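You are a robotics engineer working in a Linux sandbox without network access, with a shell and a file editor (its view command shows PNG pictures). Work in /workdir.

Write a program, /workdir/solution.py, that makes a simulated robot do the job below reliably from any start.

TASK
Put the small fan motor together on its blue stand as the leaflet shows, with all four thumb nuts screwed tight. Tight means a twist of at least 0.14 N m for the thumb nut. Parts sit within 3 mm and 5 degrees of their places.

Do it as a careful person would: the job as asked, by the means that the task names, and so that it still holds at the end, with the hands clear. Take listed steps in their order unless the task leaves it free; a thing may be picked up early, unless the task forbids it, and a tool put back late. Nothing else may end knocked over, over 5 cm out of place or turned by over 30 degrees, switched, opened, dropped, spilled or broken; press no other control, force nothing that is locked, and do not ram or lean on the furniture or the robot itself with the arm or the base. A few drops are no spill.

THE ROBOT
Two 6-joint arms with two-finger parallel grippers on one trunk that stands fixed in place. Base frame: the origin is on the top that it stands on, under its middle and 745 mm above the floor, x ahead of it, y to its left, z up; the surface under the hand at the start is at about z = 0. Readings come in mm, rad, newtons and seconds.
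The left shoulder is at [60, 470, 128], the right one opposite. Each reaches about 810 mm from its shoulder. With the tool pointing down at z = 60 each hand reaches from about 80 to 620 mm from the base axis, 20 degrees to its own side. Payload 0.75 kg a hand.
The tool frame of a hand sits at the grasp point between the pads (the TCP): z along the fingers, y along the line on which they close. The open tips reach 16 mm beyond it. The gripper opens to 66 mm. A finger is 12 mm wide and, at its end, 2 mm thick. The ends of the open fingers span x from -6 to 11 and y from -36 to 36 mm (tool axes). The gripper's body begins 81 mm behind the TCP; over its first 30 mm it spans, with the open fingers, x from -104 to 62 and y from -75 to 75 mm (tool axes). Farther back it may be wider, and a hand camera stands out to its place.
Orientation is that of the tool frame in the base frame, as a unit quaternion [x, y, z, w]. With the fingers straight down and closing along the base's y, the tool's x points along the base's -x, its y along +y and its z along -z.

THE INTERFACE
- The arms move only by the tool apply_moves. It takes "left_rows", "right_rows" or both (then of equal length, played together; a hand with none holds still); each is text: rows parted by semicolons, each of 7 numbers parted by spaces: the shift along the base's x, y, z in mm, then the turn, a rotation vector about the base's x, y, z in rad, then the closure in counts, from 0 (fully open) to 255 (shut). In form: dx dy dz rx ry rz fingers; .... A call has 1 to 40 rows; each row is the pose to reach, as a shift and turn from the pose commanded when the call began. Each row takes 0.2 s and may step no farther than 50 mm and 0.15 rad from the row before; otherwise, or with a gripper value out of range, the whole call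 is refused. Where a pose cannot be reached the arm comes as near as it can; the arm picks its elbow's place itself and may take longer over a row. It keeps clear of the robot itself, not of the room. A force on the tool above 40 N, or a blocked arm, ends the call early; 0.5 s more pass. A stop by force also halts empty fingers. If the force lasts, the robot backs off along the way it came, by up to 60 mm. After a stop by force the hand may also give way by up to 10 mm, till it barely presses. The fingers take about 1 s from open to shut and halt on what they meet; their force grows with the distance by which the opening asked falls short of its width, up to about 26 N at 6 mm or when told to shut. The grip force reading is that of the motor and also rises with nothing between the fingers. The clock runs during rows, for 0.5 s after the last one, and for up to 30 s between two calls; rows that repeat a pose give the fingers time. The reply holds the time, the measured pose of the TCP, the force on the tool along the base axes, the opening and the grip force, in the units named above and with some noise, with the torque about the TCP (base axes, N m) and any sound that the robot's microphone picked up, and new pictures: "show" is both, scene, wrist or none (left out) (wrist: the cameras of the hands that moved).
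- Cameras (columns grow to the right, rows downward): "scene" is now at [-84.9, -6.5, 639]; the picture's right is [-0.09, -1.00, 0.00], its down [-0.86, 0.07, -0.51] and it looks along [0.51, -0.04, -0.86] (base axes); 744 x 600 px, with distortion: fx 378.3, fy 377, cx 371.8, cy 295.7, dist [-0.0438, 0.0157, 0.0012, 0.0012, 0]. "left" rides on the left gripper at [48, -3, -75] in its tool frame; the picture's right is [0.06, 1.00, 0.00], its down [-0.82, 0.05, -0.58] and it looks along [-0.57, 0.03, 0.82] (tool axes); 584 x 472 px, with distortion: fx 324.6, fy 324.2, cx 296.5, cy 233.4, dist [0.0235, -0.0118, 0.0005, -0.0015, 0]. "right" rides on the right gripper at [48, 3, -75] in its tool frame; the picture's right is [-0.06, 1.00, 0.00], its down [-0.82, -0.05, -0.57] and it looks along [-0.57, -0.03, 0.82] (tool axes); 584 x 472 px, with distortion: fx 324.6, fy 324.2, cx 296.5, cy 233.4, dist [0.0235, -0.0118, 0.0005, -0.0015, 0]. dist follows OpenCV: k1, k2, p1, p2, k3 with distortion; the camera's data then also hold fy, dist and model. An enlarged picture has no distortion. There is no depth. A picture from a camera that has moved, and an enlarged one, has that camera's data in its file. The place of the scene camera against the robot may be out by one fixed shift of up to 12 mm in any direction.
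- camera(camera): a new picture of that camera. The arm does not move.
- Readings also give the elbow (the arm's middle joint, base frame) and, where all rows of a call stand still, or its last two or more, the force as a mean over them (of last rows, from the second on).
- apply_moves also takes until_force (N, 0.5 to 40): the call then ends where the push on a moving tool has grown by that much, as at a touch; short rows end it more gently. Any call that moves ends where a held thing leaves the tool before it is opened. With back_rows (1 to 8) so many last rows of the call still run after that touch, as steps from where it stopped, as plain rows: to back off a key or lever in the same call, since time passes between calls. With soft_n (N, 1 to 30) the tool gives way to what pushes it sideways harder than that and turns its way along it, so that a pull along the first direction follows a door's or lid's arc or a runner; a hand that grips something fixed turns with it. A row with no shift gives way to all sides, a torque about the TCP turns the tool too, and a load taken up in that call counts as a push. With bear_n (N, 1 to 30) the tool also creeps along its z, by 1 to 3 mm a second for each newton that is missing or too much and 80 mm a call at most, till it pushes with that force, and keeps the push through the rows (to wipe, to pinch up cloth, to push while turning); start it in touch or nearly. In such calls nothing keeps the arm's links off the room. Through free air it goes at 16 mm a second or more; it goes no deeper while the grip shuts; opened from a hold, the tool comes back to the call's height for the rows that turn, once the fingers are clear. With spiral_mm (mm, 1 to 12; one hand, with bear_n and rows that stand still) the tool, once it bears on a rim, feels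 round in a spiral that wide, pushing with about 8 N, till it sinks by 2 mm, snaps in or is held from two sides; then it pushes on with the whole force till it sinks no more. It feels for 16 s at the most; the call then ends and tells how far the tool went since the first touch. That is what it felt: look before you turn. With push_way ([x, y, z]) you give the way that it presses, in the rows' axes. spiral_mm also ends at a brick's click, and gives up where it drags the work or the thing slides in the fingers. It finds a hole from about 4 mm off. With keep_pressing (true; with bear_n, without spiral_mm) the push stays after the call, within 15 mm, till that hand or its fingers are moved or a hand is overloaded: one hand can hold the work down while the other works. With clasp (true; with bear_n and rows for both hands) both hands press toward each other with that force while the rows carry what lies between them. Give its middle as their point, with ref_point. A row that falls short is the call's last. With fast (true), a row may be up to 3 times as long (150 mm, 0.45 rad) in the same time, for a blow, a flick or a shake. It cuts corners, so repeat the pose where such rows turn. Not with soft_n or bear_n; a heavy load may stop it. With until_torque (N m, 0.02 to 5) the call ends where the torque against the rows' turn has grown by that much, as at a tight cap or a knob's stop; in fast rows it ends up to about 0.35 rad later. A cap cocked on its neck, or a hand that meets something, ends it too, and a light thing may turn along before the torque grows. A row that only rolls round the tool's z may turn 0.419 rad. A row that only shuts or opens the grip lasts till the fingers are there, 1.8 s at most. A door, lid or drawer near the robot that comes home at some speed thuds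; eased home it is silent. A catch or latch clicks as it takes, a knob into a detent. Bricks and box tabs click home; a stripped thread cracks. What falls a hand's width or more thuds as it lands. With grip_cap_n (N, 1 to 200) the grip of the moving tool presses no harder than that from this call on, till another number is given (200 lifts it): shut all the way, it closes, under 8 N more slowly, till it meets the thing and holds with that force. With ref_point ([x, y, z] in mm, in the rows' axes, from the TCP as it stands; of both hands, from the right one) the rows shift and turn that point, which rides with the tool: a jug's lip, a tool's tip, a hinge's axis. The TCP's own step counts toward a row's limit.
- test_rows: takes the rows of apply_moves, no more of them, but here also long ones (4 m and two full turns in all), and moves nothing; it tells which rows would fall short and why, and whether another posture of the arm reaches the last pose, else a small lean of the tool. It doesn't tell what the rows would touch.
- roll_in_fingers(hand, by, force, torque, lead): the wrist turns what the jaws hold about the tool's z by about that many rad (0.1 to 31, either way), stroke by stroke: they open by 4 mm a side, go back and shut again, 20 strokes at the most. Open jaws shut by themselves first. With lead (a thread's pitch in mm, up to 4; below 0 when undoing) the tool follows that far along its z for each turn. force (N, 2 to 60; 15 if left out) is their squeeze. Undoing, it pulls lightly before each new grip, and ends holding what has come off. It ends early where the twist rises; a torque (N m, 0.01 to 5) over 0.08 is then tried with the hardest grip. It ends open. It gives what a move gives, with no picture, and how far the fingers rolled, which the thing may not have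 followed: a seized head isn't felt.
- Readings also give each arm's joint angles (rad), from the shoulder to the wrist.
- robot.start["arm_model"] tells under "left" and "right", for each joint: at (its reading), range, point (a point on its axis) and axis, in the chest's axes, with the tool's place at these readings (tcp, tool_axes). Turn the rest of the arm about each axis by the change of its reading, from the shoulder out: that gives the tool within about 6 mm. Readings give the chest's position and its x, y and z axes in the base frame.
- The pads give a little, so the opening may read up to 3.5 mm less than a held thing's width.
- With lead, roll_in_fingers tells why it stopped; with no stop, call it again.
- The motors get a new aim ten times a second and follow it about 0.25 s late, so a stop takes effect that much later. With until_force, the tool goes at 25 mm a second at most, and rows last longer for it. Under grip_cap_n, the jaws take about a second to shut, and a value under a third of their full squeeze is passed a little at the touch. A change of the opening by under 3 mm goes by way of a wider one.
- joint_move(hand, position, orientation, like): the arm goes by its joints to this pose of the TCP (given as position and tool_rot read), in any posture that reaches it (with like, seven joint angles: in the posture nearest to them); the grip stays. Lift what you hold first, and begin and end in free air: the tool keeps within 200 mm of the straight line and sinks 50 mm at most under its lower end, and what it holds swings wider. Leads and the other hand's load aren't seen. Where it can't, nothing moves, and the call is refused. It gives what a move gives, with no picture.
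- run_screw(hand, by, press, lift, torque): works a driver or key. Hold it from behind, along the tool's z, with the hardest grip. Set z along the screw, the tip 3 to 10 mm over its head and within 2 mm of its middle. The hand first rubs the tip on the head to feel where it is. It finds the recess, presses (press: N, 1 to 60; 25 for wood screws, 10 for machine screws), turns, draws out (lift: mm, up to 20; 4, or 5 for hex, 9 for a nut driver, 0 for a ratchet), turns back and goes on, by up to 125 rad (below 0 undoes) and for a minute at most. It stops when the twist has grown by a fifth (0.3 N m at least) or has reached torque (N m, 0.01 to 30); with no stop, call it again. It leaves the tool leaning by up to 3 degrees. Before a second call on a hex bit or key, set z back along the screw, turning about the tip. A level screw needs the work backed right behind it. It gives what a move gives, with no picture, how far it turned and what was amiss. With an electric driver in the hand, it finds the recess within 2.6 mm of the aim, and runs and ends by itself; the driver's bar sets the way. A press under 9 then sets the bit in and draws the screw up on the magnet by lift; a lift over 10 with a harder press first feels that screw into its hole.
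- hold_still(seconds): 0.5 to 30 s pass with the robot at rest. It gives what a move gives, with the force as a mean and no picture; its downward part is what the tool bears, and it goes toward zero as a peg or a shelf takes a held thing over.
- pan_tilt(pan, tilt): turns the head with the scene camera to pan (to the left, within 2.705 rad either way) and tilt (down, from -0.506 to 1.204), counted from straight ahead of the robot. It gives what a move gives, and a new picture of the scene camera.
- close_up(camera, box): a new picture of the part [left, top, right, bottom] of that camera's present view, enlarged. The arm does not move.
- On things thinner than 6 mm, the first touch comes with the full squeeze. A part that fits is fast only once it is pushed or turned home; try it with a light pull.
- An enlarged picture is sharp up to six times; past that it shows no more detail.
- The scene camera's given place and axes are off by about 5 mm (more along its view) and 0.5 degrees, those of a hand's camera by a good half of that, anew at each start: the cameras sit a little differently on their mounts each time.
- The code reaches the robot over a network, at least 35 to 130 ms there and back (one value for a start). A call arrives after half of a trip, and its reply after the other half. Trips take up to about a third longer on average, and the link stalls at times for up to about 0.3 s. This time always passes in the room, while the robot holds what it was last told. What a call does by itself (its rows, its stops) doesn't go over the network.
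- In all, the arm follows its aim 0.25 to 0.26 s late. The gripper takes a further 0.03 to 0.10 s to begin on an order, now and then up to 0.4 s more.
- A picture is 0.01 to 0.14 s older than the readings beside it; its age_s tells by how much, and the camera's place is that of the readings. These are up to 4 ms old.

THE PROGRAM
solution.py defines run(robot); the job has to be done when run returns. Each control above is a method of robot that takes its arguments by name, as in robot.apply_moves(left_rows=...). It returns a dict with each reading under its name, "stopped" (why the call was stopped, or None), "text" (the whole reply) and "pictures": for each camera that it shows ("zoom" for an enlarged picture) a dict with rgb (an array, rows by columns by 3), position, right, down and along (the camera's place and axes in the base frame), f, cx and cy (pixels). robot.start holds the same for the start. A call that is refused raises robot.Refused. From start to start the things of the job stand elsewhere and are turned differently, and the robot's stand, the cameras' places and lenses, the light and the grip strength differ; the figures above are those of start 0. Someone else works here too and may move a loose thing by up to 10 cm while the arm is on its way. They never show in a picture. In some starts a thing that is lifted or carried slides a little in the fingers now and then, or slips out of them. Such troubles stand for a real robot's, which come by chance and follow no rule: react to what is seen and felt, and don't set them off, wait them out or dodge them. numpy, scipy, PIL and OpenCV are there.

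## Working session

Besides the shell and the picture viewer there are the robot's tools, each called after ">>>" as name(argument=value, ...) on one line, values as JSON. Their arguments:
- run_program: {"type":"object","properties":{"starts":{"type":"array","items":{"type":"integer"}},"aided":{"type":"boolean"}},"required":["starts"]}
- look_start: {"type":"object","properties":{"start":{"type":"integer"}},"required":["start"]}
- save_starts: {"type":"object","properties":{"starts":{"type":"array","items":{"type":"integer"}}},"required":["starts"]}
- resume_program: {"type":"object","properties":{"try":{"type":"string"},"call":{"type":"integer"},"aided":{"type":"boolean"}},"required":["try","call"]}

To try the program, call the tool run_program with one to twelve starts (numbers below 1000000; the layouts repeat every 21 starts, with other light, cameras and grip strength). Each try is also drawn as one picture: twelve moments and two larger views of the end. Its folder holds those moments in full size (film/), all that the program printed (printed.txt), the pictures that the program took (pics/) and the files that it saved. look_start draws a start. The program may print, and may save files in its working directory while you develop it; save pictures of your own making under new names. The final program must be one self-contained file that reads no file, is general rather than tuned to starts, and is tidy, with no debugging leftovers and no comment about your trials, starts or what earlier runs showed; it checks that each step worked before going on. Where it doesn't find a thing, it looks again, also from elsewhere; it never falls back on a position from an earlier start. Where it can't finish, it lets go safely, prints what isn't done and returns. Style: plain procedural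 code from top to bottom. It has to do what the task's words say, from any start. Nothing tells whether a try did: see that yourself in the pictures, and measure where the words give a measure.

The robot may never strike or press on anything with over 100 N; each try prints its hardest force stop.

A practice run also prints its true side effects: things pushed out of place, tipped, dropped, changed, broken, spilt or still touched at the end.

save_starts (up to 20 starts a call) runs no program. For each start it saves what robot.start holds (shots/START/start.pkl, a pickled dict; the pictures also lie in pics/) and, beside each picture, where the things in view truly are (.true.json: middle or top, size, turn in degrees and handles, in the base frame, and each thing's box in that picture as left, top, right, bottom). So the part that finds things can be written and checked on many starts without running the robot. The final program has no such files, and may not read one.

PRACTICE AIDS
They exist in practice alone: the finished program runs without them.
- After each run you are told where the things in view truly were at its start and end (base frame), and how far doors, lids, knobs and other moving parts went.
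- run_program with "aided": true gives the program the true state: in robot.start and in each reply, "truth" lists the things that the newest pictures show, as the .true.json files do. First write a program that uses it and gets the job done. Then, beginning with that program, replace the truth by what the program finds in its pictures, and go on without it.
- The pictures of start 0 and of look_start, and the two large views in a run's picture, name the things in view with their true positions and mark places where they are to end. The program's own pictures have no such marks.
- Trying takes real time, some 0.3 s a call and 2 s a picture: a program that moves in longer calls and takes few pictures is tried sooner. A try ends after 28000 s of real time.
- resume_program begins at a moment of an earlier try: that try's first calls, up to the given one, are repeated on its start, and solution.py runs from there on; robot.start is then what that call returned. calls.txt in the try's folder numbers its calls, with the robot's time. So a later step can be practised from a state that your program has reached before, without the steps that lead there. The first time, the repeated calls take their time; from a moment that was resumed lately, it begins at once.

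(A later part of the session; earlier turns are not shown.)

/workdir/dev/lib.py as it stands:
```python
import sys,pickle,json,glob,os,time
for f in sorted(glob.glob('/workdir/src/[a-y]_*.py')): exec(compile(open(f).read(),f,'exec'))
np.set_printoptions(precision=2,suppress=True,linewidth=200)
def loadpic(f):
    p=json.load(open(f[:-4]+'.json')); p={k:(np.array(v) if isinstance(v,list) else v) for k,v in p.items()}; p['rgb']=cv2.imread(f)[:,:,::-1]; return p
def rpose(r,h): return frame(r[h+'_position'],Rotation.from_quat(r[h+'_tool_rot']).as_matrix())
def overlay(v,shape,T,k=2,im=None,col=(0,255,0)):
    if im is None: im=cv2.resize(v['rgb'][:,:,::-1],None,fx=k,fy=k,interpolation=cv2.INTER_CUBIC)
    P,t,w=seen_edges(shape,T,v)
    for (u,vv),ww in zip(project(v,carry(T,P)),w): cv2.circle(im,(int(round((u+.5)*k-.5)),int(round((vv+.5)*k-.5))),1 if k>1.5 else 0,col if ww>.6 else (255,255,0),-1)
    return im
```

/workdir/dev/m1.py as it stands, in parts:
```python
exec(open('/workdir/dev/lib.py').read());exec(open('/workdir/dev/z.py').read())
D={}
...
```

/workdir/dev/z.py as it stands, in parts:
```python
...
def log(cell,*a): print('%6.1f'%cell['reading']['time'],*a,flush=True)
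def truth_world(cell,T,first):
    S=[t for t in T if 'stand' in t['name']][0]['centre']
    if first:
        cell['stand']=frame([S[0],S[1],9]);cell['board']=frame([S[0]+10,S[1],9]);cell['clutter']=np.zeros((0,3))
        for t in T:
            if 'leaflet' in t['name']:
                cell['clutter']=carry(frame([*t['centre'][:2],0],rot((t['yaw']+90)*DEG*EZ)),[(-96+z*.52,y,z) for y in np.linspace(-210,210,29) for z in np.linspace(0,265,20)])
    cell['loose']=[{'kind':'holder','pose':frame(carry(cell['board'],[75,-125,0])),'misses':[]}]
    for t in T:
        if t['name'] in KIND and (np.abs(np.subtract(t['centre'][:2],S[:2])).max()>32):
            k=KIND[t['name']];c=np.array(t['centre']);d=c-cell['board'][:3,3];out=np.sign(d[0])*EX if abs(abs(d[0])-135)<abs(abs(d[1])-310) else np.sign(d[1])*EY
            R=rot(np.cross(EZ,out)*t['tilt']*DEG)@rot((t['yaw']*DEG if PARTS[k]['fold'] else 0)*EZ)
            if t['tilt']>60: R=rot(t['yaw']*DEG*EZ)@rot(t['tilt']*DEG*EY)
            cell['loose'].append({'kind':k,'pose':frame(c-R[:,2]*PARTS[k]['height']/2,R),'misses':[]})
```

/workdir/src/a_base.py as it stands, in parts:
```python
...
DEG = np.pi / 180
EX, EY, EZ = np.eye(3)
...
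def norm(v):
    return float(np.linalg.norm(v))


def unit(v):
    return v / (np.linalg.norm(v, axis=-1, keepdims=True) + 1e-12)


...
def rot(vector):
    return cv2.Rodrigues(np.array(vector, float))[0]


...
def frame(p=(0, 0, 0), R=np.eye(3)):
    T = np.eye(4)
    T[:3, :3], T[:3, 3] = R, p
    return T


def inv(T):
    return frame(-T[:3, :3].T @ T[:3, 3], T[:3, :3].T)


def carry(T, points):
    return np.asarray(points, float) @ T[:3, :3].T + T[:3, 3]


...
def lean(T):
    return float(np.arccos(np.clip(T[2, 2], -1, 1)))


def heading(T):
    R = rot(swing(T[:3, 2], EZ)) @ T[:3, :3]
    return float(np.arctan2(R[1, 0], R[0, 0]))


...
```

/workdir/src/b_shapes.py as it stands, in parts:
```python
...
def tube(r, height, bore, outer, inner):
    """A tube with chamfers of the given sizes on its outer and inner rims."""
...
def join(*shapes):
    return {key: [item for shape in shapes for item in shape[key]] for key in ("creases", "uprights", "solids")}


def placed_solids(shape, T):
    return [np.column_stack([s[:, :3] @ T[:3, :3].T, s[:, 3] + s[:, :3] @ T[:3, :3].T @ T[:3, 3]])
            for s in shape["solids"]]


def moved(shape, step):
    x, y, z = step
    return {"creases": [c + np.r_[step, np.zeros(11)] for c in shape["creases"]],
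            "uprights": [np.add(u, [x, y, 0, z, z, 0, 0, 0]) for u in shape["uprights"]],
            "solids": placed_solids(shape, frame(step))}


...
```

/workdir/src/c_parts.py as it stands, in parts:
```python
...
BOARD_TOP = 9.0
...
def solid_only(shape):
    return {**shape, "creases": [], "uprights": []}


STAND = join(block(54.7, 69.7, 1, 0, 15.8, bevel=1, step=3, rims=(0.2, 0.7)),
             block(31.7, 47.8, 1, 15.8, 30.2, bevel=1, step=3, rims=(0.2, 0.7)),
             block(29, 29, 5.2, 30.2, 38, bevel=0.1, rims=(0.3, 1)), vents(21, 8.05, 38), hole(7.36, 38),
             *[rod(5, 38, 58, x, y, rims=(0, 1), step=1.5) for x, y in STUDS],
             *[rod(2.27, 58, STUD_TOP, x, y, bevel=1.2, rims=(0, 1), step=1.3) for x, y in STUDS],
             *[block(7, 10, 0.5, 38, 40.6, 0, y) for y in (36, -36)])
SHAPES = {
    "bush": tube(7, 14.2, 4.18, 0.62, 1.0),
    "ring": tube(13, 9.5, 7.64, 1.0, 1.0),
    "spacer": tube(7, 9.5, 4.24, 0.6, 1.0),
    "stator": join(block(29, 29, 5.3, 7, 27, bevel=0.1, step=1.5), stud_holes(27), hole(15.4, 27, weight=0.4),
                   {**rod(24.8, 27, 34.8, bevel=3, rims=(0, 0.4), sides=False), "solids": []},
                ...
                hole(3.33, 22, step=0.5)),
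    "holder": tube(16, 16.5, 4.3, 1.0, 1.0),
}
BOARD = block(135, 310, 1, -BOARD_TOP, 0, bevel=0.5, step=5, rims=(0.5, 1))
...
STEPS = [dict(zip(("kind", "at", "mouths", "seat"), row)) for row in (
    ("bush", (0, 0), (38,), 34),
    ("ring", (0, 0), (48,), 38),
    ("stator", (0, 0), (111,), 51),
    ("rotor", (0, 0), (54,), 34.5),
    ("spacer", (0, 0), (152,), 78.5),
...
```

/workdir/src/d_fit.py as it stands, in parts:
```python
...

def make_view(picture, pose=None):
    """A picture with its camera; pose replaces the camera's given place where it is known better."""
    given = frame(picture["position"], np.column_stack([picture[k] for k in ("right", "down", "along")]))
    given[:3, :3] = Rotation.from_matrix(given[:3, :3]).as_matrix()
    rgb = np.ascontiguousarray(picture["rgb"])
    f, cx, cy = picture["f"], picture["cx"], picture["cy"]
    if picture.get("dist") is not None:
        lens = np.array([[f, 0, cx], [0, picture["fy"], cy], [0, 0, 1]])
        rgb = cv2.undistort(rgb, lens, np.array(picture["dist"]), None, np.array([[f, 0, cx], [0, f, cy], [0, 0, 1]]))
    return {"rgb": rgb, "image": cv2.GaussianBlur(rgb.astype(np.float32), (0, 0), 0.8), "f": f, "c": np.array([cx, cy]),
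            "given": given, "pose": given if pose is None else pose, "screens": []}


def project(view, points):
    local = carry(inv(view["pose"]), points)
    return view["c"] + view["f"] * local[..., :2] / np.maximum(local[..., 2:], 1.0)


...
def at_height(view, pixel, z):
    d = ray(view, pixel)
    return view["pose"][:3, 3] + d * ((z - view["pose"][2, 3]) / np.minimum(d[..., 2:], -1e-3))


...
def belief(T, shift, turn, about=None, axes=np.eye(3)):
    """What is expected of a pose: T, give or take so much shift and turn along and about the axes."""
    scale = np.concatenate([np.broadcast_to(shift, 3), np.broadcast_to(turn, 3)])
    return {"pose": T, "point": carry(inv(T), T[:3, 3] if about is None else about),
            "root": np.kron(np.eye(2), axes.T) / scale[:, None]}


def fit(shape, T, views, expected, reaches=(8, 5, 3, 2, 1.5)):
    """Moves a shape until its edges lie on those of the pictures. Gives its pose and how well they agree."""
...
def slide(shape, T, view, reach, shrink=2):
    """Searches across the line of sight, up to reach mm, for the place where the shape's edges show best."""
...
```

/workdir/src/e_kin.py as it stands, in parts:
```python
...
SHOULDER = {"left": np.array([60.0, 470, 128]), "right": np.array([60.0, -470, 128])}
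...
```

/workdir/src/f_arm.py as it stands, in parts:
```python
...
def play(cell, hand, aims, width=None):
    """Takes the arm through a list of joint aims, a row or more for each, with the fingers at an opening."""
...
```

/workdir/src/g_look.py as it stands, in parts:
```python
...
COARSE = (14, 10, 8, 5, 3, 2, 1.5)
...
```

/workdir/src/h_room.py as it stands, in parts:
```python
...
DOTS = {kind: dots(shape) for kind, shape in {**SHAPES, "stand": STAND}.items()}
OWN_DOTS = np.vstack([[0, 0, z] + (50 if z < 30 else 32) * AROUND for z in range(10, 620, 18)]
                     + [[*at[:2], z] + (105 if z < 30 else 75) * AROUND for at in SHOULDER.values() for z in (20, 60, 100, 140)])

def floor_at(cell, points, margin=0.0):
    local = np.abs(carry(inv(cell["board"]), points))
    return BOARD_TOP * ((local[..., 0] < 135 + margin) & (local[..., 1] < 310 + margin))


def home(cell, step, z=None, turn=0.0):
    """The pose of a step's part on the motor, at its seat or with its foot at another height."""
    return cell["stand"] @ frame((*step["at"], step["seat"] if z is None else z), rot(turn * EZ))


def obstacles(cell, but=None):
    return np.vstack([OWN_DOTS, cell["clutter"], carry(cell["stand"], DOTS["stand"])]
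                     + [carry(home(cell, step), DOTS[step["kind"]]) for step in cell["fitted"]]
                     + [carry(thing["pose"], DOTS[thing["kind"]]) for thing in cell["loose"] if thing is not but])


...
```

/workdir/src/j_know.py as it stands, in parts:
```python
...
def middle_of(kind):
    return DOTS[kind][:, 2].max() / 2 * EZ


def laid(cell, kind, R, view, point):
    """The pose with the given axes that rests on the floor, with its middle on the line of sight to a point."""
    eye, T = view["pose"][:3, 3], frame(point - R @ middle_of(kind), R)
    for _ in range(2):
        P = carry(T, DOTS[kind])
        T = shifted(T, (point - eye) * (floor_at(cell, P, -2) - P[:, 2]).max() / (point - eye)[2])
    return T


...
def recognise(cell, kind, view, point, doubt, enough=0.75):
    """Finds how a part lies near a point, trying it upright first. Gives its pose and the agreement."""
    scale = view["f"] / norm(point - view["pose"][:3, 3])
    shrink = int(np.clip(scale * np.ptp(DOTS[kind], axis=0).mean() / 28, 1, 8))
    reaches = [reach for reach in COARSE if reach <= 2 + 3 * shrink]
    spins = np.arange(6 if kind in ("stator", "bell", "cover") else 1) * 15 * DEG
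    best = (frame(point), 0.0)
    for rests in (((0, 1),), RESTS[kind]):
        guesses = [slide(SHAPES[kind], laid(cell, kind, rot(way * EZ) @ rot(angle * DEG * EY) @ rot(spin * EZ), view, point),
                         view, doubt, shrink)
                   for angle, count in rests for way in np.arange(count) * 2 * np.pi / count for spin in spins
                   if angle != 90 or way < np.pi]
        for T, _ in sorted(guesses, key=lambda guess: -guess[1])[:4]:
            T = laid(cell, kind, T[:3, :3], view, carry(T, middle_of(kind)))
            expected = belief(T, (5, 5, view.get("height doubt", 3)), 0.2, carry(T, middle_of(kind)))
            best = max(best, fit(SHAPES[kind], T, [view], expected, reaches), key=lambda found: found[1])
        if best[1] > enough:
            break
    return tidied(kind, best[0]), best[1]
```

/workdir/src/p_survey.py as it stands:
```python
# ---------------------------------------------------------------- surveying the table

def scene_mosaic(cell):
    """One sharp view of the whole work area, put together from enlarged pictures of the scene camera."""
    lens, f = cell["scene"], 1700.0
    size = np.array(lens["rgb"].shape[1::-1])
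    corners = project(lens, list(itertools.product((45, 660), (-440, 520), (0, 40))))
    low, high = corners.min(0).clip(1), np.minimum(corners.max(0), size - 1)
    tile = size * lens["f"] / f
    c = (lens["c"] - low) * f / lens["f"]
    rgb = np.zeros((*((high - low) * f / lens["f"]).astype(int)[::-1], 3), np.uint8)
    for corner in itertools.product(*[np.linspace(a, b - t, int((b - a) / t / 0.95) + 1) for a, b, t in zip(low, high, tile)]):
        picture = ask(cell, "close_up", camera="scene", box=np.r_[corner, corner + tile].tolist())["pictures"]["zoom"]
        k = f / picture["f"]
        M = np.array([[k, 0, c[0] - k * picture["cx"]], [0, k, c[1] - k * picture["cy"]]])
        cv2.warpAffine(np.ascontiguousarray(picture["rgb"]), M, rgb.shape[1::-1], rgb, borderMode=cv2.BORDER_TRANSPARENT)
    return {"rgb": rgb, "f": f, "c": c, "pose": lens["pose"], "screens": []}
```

```bash
cd /workdir && python3 - <<'EOF'
s=open('src/c_parts.py').read()
s=s.replace('tube(16, 16.5, 4.3, 1.0, 1.0)','tube(16, 16.2, 4.3, 1.0, 1.0)')
open('src/c_parts.py','w').write(s)
s=open('src/p_survey.py').read().rstrip()+'\n'
s=s.replace('''# ---------------------------------------------------------------- surveying the table
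''','''# ---------------------------------------------------------------- surveying the table

# The things in the order in which they are looked for, and how wide a patch of colour each makes.
PATCHES = {"stator": 50, "cover": 80, "bell": 56, "holder": 30, "nut": 20, "bush": 14, "spacer": 14, "rotor": 28, "ring": 26}
SURE, LIKELY = 0.6, 0.42

''')
s+='''

def cropped(view, point, radius):
    half = view["f"] * radius / carry(inv(view["pose"]), point)[2]
    size = np.array(view["rgb"].shape[1::-1])
    low = np.clip(project(view, point) - half, 0, size - 32).astype(int)
    high = np.clip(project(view, point) + half, low + 32, size).astype(int)
    rgb = view["rgb"][low[1]:high[1], low[0]:high[0]]
    return {"rgb": rgb, "image": smoothed(rgb), "c": view["c"] - low, **{key: view[key] for key in ("f", "pose", "screens")}}


def colour_chart(view):
    """The view at about a pixel a mm, with masks of where it has each thing's colour, judged against the wood."""
    shrink = view["f"] / norm(at_height(view, np.divide(view["rgb"].shape[1::-1], 2), 0) - view["pose"][:3, 3])
    rgb = cv2.resize(view["rgb"], None, fx=1 / shrink, fy=1 / shrink, interpolation=cv2.INTER_AREA)
    r, g, b = cv2.split(np.log(smoothed(rgb) + 4))
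    wood = (r > g) & (g > b + 0.15) & (g < b + 0.6)
    red, yellow, light = (v - np.median(v[wood] if wood.any() else v) for v in (r - g, g - b, g))
    grey, copper = yellow < -0.15, (red > 0.22) & (yellow > 0.45 * red) & (yellow < 2 * red)
    return {"rgb": rgb, "f": view["f"] / shrink, "c": (view["c"] + 0.5) / shrink - 0.5, "pose": view["pose"],
            "stand": (yellow < -0.33) & (red < -0.22), "leaflet": grey & (light > 0), "strange": np.hypot(red, yellow) > 0.14,
            "stator": copper, "bush": copper, "cover": grey & (light < -0.35), "bell": grey, "rotor": yellow < -0.12,
            "ring": yellow < -0.07, "nut": (yellow > 0.4) & (yellow > 2.2 * red), "spacer": (red > 0.35) & (yellow < 0.3 * red),
            "holder": (red > 0.07) & (red < 0.3) & (yellow < 2 * red), "free": np.ones(r.shape, np.uint8)}


def blot(chart, points):
    """Marks what a thing covers in the chart as accounted for."""
    hull = cv2.convexHull(project(chart, points).clip(-9999, 9999).astype(np.int32))
    cv2.fillConvexPoly(chart["free"], hull, 0)
    cv2.polylines(chart["free"], [hull], True, 0, 3)


def patches(chart, kind, size, most):
    """The pixels at which there are patches of a thing's colour and about its size, the clearest first."""
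    mask = np.float32(chart[kind] * chart["free"])
    heat, pixels = cv2.blur(mask, (size, size)) - cv2.blur(mask, (2 * size, 2 * size)), []
    while len(pixels) < most and heat.max() > 0.05:
        pixels.append(cv2.minMaxLoc(heat)[3])
        cv2.circle(heat, pixels[-1], int(0.85 * size), 0, -1)
    return pixels


def spot(cell, view, chart, kind, count):
    """Up to so many things of a kind that a view shows."""
    found, size = [], PATCHES[kind]
    for pixel in patches(chart, kind, size, count + 6):
        if sum(thing["agreement"] > SURE for thing in found) < count:
            point, doubt = at_height(chart, pixel, 22), 36 if kind == "rotor" else 6 + size / 4
            T, agreement = recognise(cell, kind, cropped(view, point, 1.3 * extent(kind) + 2 * doubt), point, doubt, SURE)
            found.append({"kind": kind, "pose": T, "agreement": agreement})
            found = [a for a in found if not any(b["agreement"] > a["agreement"] and apart(a, b) < 0.7 * size for b in found)]
    found = sorted((thing for thing in found if thing["agreement"] > LIKELY), key=lambda thing: -thing["agreement"])[:count]
    for thing in found:
        blot(chart, carry(thing["pose"], DOTS[kind]))
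    return found


def find_stand(cell, view, chart):
    """Finds the stand and its board. That they stand level on the table corrects the scene camera's place."""
    guesses = []
    for pixel in patches(chart, "stand", 120, 3):
        point = at_height(chart, pixel, BOARD_TOP + 16) - 16 * EZ
        near = cropped(view, point + 50 * EZ, 150)
        guesses += [(*slide(STAND, frame(point, rot(turn * DEG * EZ)), near, 40, 5), near) for turn in range(-90, 90, 6)]
    T, agreement = max((fit(STAND, T, [near], belief(T, 20, 0.2), COARSE)
                        for T, _, near in sorted(guesses, key=lambda guess: -guess[1])[:3]),
                       key=lambda found: found[1], default=(None, 0))
    if agreement < LIKELY:
        raise RuntimeError("the stand is not in sight")
    cell["stand"] = levelled(T)
    view["pose"] = chart["pose"] = cell["scene"]["pose"] = cell["stand"] @ inv(T) @ view["pose"]
    whole = {**chart, "image": smoothed(chart["rgb"]), "screens": []}
    guesses = [slide(BOARD, cell["stand"] @ frame(R=rot(turn * DEG * EZ)), whole, 60)[0] for turn in (0, 90)]
    cell["board"] = levelled(max((fit(BOARD, T, [whole], belief(levelled(T), (20, 20, 0.01), (1e-4, 1e-4, 0.1)), COARSE)
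                                  for T in guesses), key=lambda found: found[1])[0])


def opened(mask, size):
    return cv2.morphologyEx(np.uint8(mask), cv2.MORPH_OPEN, np.ones((size, size), np.uint8))


def leaflet_dots(chart):
    """Points on the leaflet, which leans back from the lower edge of the largest white patch."""
    count, labels, stats, _ = cv2.connectedComponentsWithStats(
        cv2.morphologyEx(chart["leaflet"] * chart["free"], cv2.MORPH_CLOSE, np.ones((3, 3), np.uint8)))
    if count < 2 or stats[1:, cv2.CC_STAT_WIDTH].max() < 150:
        return np.zeros((0, 3))
    white = labels == 1 + np.argmax(stats[1:, cv2.CC_STAT_WIDTH])
    columns = np.flatnonzero(white.any(0))
    edge = at_height(chart, np.column_stack([columns, len(white) - np.argmax(white[::-1, columns], 0)]), 0)
    lines = [(a, unit(np.cross(EZ, b - a))) for a, b in zip(edge[::5], edge[len(edge) // 2::5])]
    foot = max((edge[np.abs((edge - a) @ back) < 3] for a, back in lines), key=len)
    along, middle = unit(foot[-1] - foot[0]), (foot[-1] + foot[0]) / 2
    return np.array([middle + s * along + z * (EZ + 0.52 * np.cross(EZ, along))
                     for s in np.linspace(-212, 212, 31) for z in np.linspace(0, 265, 20)])


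def heap_dots(chart):
    """Points over whatever else lies about, taken to be a heap that rises from its edge."""
    depth = cv2.distanceTransform(opened(chart["strange"] * chart["free"], 24), cv2.DIST_L2, 3)
    pixels = 8 * np.argwhere(depth[::8, ::8] > 0)
    heights = np.minimum(8 + 0.9 * depth[pixels[:, 0], pixels[:, 1]], 100)
    points = at_height(chart, pixels[:, ::-1], heights[:, None])
    return points[cKDTree(OWN_DOTS).query(points)[0] > 60]


def lacking(cell, kind):
    """How many things of a kind are neither on the motor nor known to lie somewhere."""
    known = sum(thing["kind"] == kind for thing in cell["fitted"] + cell["loose"])
    return max(1, sum(step["kind"] == kind for step in STEPS)) - known


def gather(cell, view, chart, kinds):
    """Adds the lacking things that a view shows to the loose ones."""
    view["screens"] = view["screens"] + placed_solids(motor_shape(cell), cell["stand"])
    for points in [cell["leaflet"]] + [carry(thing["pose"], DOTS[thing["kind"]]) for thing in cell["loose"]]:
        if len(points):
            blot(chart, points)
    for kind in kinds:
        cell["loose"] += spot(cell, view, chart, kind, lacking(cell, kind))


def blot_motor(cell, chart):
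    points = motor_dots(cell)
    blot(chart, points[points[:, 2] < 50])
    blot(chart, points[points[:, 2] > 50])


def survey(cell):
    """Finds with the scene camera where everything is."""
    view = scene_mosaic(cell)
    chart = colour_chart(view)
    if "stand" not in cell:
        find_stand(cell, view, chart)
    blot_motor(cell, chart)
    cell["leaflet"], cell["loose"] = leaflet_dots(chart), []
    gather(cell, view, chart, PATCHES)
    cell["heaps"] = heap_dots(chart)
    cell["chart"] = chart  # DEV


'''
open('src/p_survey.py','w').write(s)

s=open('src/d_fit.py').read()
s=s.replace('''def make_view(picture''','''def smoothed(rgb):
    return cv2.GaussianBlur(rgb.astype(np.float32), (0, 0), 0.8)


def make_view(picture''').replace('"image": cv2.GaussianBlur(rgb.astype(np.float32), (0, 0), 0.8), "f"','"image": smoothed(rgb), "f"')
open('src/d_fit.py','w').write(s)

s=open('src/h_room.py').read()
s=s.replace('''def obstacles(cell, but=None):
    return np.vstack([OWN_DOTS, cell["clutter"], carry(cell["stand"], DOTS["stand"])]
                     + [carry(home(cell, step), DOTS[step["kind"]]) for step in cell["fitted"]]
''','''def motor_dots(cell):
    return np.vstack([carry(cell["stand"], DOTS["stand"])] + [carry(home(cell, step), DOTS[step["kind"]]) for step in cell["fitted"]])


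def obstacles(cell, but=None):
    return np.vstack([OWN_DOTS, cell["leaflet"], cell["heaps"], motor_dots(cell)]
''')
s=s.replace('''def floor_at(''','''def levelled(T):
    return frame((*T[:2, 3], BOARD_TOP), rot(heading(T) * EZ))


def floor_at(''')
open('src/h_room.py','w').write(s)

s=open('src/j_know.py').read()
s=s.replace('''def laid(''','''def extent(kind):
    return np.linalg.norm(DOTS[kind] - middle_of(kind), axis=1).max()


def centre(thing):
    return carry(thing["pose"], middle_of(thing["kind"]))


def apart(a, b):
    return norm(centre(a) - centre(b))


def laid(''')
open('src/j_know.py','w').write(s)
open('src/k_motor.py','w').write('''# ---------------------------------------------------------------- seeing the motor

def motor_shape(cell, but=None):
    """The stand with the parts that are on it. The rotor and the nuts only hide things, as they have play."""
    shapes = [(solid_only(SHAPES[step["kind"]]) if step["kind"] == "rotor" else SHAPES[step["kind"]], step)
              for step in cell["fitted"] if step is not but]
    return join(STAND, *[moved(shape, (*step["at"], step["seat"])) for shape, step in shapes])


''')
s=open('dev/z.py').read()
s=s.replace("cell['clutter']=np.zeros((0,3))","cell['leaflet']=cell['heaps']=np.zeros((0,3))").replace("cell['clutter']=carry","cell['leaflet']=carry").replace("[75,-125,0]","[75,-140,0]")
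open('dev/z.py','w').write(s)
EOF
cat > dev/sur_test.py <<'EOF'
exec(open('/workdir/dev/lib.py').read());exec(open('/workdir/dev/z.py').read())
ims=[]
_r=recognise;N=[]
def recognise(cell,kind,*a):
    r=_r(cell,kind,*a);N.append('%s%.0f'%(kind[:2],100*r[1]));return r
for d in sorted(glob.glob('/workdir/runs/02[01]*')):
    M,T=pickle.load(open(d+'/mosaic.pkl','rb'));tr={};truth_world(tr,T,True);t0=time.time();N.clear()
    cell={'fitted':[],'scene':{}}
    def scene_mosaic(cell): return M
    survey(cell);W=tr['stand']@inv(cell['stand'])
    print(d[-7:],'%.1fs'%(time.time()-t0),'board',(W@cell['board']-tr['board'])[:3,3],'leaflet',carry(W,cell['leaflet'].mean(0))-tr['leaflet'].mean(0) if len(tr['leaflet']) else None,len(cell['loose']),len(cell['heaps']),' '.join(N))
    for th in tr['loose']:
        c=[(norm(carry(W,centre(x))-centre(th)),x) for x in cell['loose'] if x['kind']==th['kind']]
        if not c: print('  MISSING',th['kind']);continue
        e,x=min(c,key=lambda c:c[0])
        if e>2.5 or abs(lean(x['pose'])-lean(th['pose']))>.1: print('  ',th['kind'],'%.1f'%e,'%.2f'%x['agreement'],lean(x['pose'])//DEG,lean(th['pose'])//DEG)
    ch=cell['chart'];im=(ch['rgb'][:,:,::-1]*(.55+.45*ch['free'][...,None])).astype(np.uint8).copy()
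    for P,col in((cell['heaps'],(255,0,255)),(cell['leaflet'],(255,0,0))):
        for u in project(ch,P): cv2.circle(im,tuple(int(v) for v in u),1,col,-1)
    ims.append(cv2.resize(im,(780,333),interpolation=cv2.INTER_AREA))
cv2.imwrite('view/m.jpg',np.vstack([np.hstack(ims[i:i+2]) for i in (0,2,4,6)]))
EOF
python3 dev/sur_test.py
```

```text
_start1 8.6s board [-0.5  0.9  0. ] leaflet [6.  1.4 0. ] 14 2205 st77 co87 be89 ho56 ho41 ho23 nu75 nu73 nu60 nu57 nu31 nu34 nu32 nu32 nu31 nu32 bu72 bu71 sp82 ro70 ri37 ri39 ri38 ri67 ri41 ri67
start15 8.7s board [-0.5  1.   0. ] leaflet [6.4 1.4 0. ] 13 1908 st90 co87 be30 be92 ho56 ho35 ho25 ho29 nu74 nu79 nu74 nu27 nu33 nu36 nu31 nu29 nu25 nu42 bu64 bu67 sp80 ro74 ri66 ri63
   nut 120.1 0.79 0.0 0.0
start16 7.9s board [-0.4 -0.6  0. ] leaflet None 13 2163 st83 co83 be93 ho54 ho33 ho20 nu74 nu44 nu64 nu30 nu33 nu32 nu28 nu31 nu32 nu35 bu79 bu62 sp80 ro69 ri66 ri68
   stator 3.3 0.83 0.0 0.0
   nut 6.9 0.44 178.0 71.0
   nut 115.7 0.44 178.0 0.0
start18 9.3s board [-0.6  0.9  0. ] leaflet [ 4.6 -0.   0. ] 14 1886 st92 co86 be90 ho54 ho32 ho14 ho29 ho32 ho8 nu71 nu72 nu70 nu71 bu78 bu70 sp81 ro29 ro31 ro40 ro70 ri28 ri35 ri48 ri48 ri72 ri28 ri53 ri28
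   ring 189.2 0.72 32.0 0.0
   rotor 13.8 0.70 6.0 0.0
start19 6.1s board [-0.4 -0.7  0. ] leaflet [5.4 1.3 0. ] 13 1800 st77 co18 co85 be90 ho56 ho31 ho31 ho26 nu73 nu65 nu31 nu31 nu27 nu30 nu31 nu32 nu44 nu39 bu80 bu74 sp69 ro29 ro69 ri76 ri66
   stator 5.2 0.77 0.0 0.0
   nut 258.7 0.73 0.0 0.0
   nut 314.7 0.73 0.0 0.0
_start7 8.8s board [-0.5  0.8  0. ] leaflet [4.7 0.7 0. ] 14 2135 st82 co17 co87 be86 ho57 ho27 ho29 ho31 nu57 nu71 nu73 nu62 nu28 nu28 nu30 nu23 nu35 nu33 bu79 bu72 sp81 ro64 ri37 ri71 ri75
_start8 8.4s board [-0.5  0.8  0. ] leaflet None 14 2075 st89 co86 be92 ho50 ho34 ho31 nu73 nu73 nu75 nu73 bu68 bu66 sp79 ro34 ro73 ri38 ri66 ri17 ri36 ri52 ri65
   ring 356.9 0.65 0.0 0.0
_start9 7.6s board [-0.5  0.8  0. ] leaflet [6.3 0.5 0. ] 14 1874 st83 co17 co85 be34 be93 ho57 ho30 ho46 nu71 nu76 nu72 nu27 nu31 nu31 nu77 bu71 bu74 sp80 ro78 ri18 ri73 ri38 ri62
   ring 4.4 0.62 0.0 40.0
   stator 2.7 0.83 0.0 0.0
```

View /workdir/view/m.jpg

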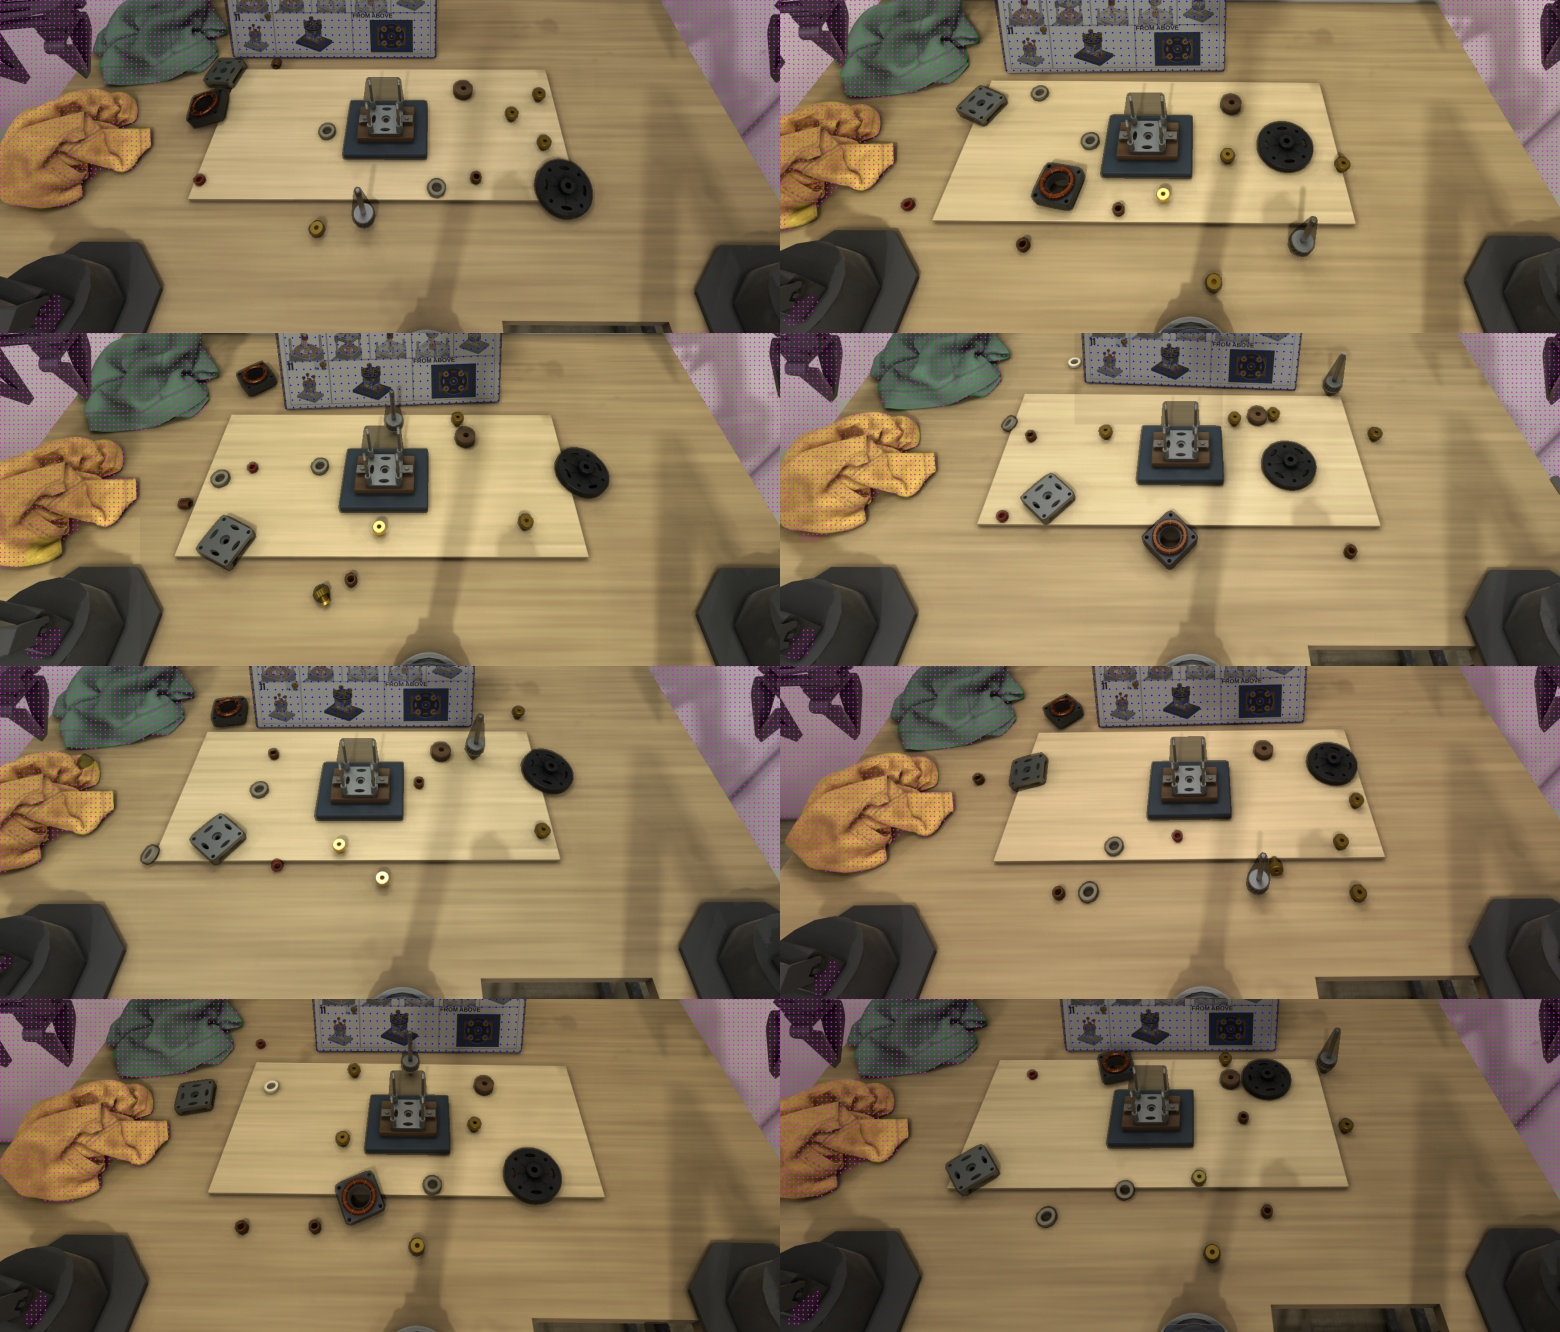

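```bash
cd /workdir && python3 - <<'EOF'
s=open('src/p_survey.py').read()
s=s.replace('''SURE, LIKELY = 0.6, 0.42
''','''SURE, LIKELY = 0.55, 0.42
WORK_AREA = np.array(list(itertools.product((45, 660), (-440, 520), (0, 40))), float)
''')
s=s.replace("corners = project(lens, list(itertools.product((45, 660), (-440, 520), (0, 40))))","corners = project(lens, WORK_AREA)")
s=s.replace('''"pose": lens["pose"], "screens": []}''','''"pose": lens["pose"], "screens": [], "height doubt": 0.2}''')
s=s.replace('''for key in ("f", "pose", "screens")}}''','''for key in ("f", "pose", "screens", "height doubt")}}''')
s=s.replace('''    return {"rgb": rgb, "f": view["f"] / shrink, "c"''','''    chart = {"rgb": rgb, "f": view["f"] / shrink, "c"''')
s=s.replace('''"free": np.ones(r.shape, np.uint8)}
''','''}
    floor = at_height(chart, np.dstack(np.meshgrid(np.r_[2:r.shape[1]:4], np.r_[2:r.shape[0]:4])), 20)[..., :2]
    free = ((floor > WORK_AREA[0, :2]) & (floor < WORK_AREA[-1, :2])).all(2)
    chart["free"] = cv2.resize(np.uint8(free), r.shape[::-1], interpolation=cv2.INTER_NEAREST)
    for at in SHOULDER.values():
        blot(chart, OWN_DOTS[np.linalg.norm(OWN_DOTS - at, axis=1) < 200])
    return chart
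''').replace("(yellow < 2 * red), }","(yellow < 2 * red)}")
s=s.replace('''    mask = np.float32(chart[kind] * chart["free"])
''','''    too_large = cv2.dilate(opened(chart[kind], int(1.6 * size)), np.ones((size, size), np.uint8))
    mask = np.float32(chart[kind] * chart["free"] * (1 - 0.8 * too_large))
''')
s=s.replace('''    hull = cv2.convexHull(project(chart, points).clip(-9999, 9999).astype(np.int32))
    cv2.fillConvexPoly(chart["free"], hull, 0)
    cv2.polylines(chart["free"], [hull], True, 0, 3)
''','''    points = points[carry(inv(chart["pose"]), points)[:, 2] > 20]
    if len(points):
        hull = cv2.convexHull(project(chart, points).astype(np.int32))
        cv2.fillConvexPoly(chart["free"], hull, 0)
        cv2.polylines(chart["free"], [hull], True, 0, 3)


def opened(mask, size):
    return cv2.morphologyEx(np.uint8(mask), cv2.MORPH_OPEN, np.ones((size, size), np.uint8))
''')
s=s.replace('''def opened(mask, size):
    return cv2.morphologyEx(np.uint8(mask), cv2.MORPH_OPEN, np.ones((size, size), np.uint8))


def leaflet_dots''','def leaflet_dots')
s=s.replace('''        if len(points):
            blot(chart, points)''','''        blot(chart, points)''')
s=s.replace("point, doubt, SURE)","point, doubt, 0.65)")
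open('src/p_survey.py','w').write(s)
s=open('src/d_fit.py').read()
s=s.replace('''else pose, "screens": []}''','''else pose, "screens": [], "height doubt": 3.0}''')
open('src/d_fit.py','w').write(s)
s=open('src/j_know.py').read()
s=s.replace('view.get("height doubt", 3)), 0.2,','view["height doubt"]), 0.003 if kind == "rotor" and lean(T) < 1 else 0.2,')
open('src/j_know.py','w').write(s)
s=open('dev/sur_test.py').read()
s=s.replace("    cell={","    M['height doubt']=.2;cell={")
open('dev/sur_test.py','w').write(s)
EOF
python3 dev/sur_test.py; python3 -m cProfile -s cumtime dev/sur_test.py | grep -A32 cumtime | cut -c1-130
```

```text
_start1 3.5s board [-0.5  0.9  0. ] leaflet [6.  1.4 0. ] 14 192 st75 co85 be89 ho60 nu74 nu73 nu69 nu69 bu72 bu68 sp82 ro66 ri67 ri66
   stator 4.5 0.75 12.0 12.0
start15 3.1s board [-0.5  1.   0. ] leaflet [6.4 1.4 0. ] 14 163 st73 co85 be92 ho58 nu73 nu79 nu74 nu74 bu64 bu67 sp80 ro70 ri66 ri62
   stator 7.5 0.73 1.0 0.0
start16 5.2s board [-0.4 -0.6  0. ] leaflet None 14 187 st69 co82 be93 ho54 ho34 ho20 nu75 nu44 nu69 nu73 nu41 nu30 nu27 nu36 nu31 bu79 bu62 sp80 ro65 ri66 ri68
   stator 9.7 0.69 1.0 0.0
   cover 3.7 0.82 8.0 7.0
   nut 6.9 0.44 178.0 71.0
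start18 4.6s board [-0.6  0.9  0. ] leaflet [ 4.6 -0.   0. ] 14 242 st91 co86 be90 ho54 ho32 ho30 ho32 nu70 nu70 nu67 nu71 bu78 bu70 sp81 ro29 ro60 ri28 ri35 ri28 ri71 ri30 ri66
   rotor 12.3 0.60 0.0 0.0
start19 4.5s board [-0.4 -0.7  0. ] leaflet [5.4 1.3 0. ] 14 137 st74 co84 be90 ho57 nu69 nu66 nu74 nu74 bu79 bu76 sp70 ro29 ro63 ri76 ri66
   stator 9.8 0.74 0.0 0.0
   cover 3.1 0.84 10.0 10.0
_start7 7.0s board [-0.5  0.8  0. ] leaflet [7.1 0.5 0. ] 14 320 st81 co86 be85 ho52 ho27 ho29 ho31 nu70 nu51 nu73 nu63 nu62 nu35 nu28 nu36 nu35 nu42 bu79 bu72 sp80 ro61 ri34 ri28 ri71 ri75
   bell 4.9 0.85 11.0 10.0
_start8 7.8s board [-0.5  0.8  0. ] leaflet None 14 260 st86 co84 be92 ho54 ho34 ho31 nu74 nu73 nu74 nu70 bu68 bu66 sp79 ro47 ro65 ri65 ri63
   stator 4.7 0.86 17.0 17.0
_start9 8.5s board [-0.5  0.8  0. ] leaflet [6.3 0.5 0. ] 14 131 st78 co85 be93 ho58 nu70 nu76 nu71 nu77 bu72 bu74 sp80 ro29 ro70 ri37 ri38 ri72 ri16 ri25 ri67
   ring 0.4 0.67 34.0 40.0
   stator 8.6 0.78 0.0 0.0
   ncalls  tottime  percall  cumtime  percall filename:lineno(function)
    524/1    0.021    0.000   55.954   55.954 {built-in method builtins.exec}
        1    0.227    0.227   55.954   55.954 sur_test.py:1(<module>)
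        8    0.011    0.001   53.783    6.723 p_survey.py:161(survey)
        8    0.001    0.000   33.309    4.164 p_survey.py:146(gather)
       72    0.014    0.000   33.298    0.462 p_survey.py:80(spot)
      147    0.008    0.000   31.277    0.213 sur_test.py:4(recognise)
      147    0.094    0.001   31.269    0.213 j_know.py:45(recognise)
     1901    8.881    0.005   24.881    0.013 d_fit.py:144(slide)
      439    1.267    0.003   23.624    0.054 d_fit.py:95(fit)
        8    0.016    0.002   18.773    2.347 p_survey.py:95(find_stand)
     4140    0.678    0.000   18.441    0.004 d_fit.py:40(seen_edges)
     8280    7.405    0.001    9.189    0.001 b_shapes.py:86(hidden)
     4140    3.120    0.001    7.376    0.002 b_shapes.py:97(outline)
     2239    1.359    0.001    5.401    0.002 d_fit.py:62(nearest_edges)
5692/5292    0.010    0.000    4.740    0.001 {built-in method builtins.max}
   261249    4.185    0.000    4.185    0.000 {method 'reduce' of 'numpy.ufunc' objects}
       71    0.007    0.000    3.988    0.056 __init__.py:1(<module>)
       32    0.000    0.000    3.755    0.117 p_survey.py:102(<genexpr>)
     8956    0.520    0.000    2.516    0.000 d_fit.py:80(edge_rates)
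     8956    0.845    0.000    2.450    0.000 a_base.py:32(rotvec)
     1901    0.999    0.001    2.436    0.001 d_fit.py:130(slope_maps)
     8956    0.566    0.000    2.185    0.000 d_fit.py:67(<genexpr>)
    16357    0.636    0.000    2.027    0.000 numeric.py:1556(cross)
       80    0.639    0.008    1.946    0.024 p_survey.py:69(patches)
    30463    0.487    0.000    1.779    0.000 _linalg.py:2623(norm)
        1    0.001    0.001    1.644    1.644 <string>:1(<module>)
    21886    0.736    0.000    1.629    0.000 d_fit.py:20(project)
     6717    0.030    0.000    1.619    0.000 d_fit.py:58(sample)
     6717    1.498    0.000    1.498    0.000 {remap}
    627/5    0.009    0.000    1.432    0.286 <frozen importlib._bootstrap>:1349(_find_and_load)
    625/5    0.006    0.000    1.431    0.286 <frozen importlib._bootstrap>:1304(_find_and_load_unlocked)
    92169    1.387    0.000    1.431    0.000 a_base.py:46(carry)
```

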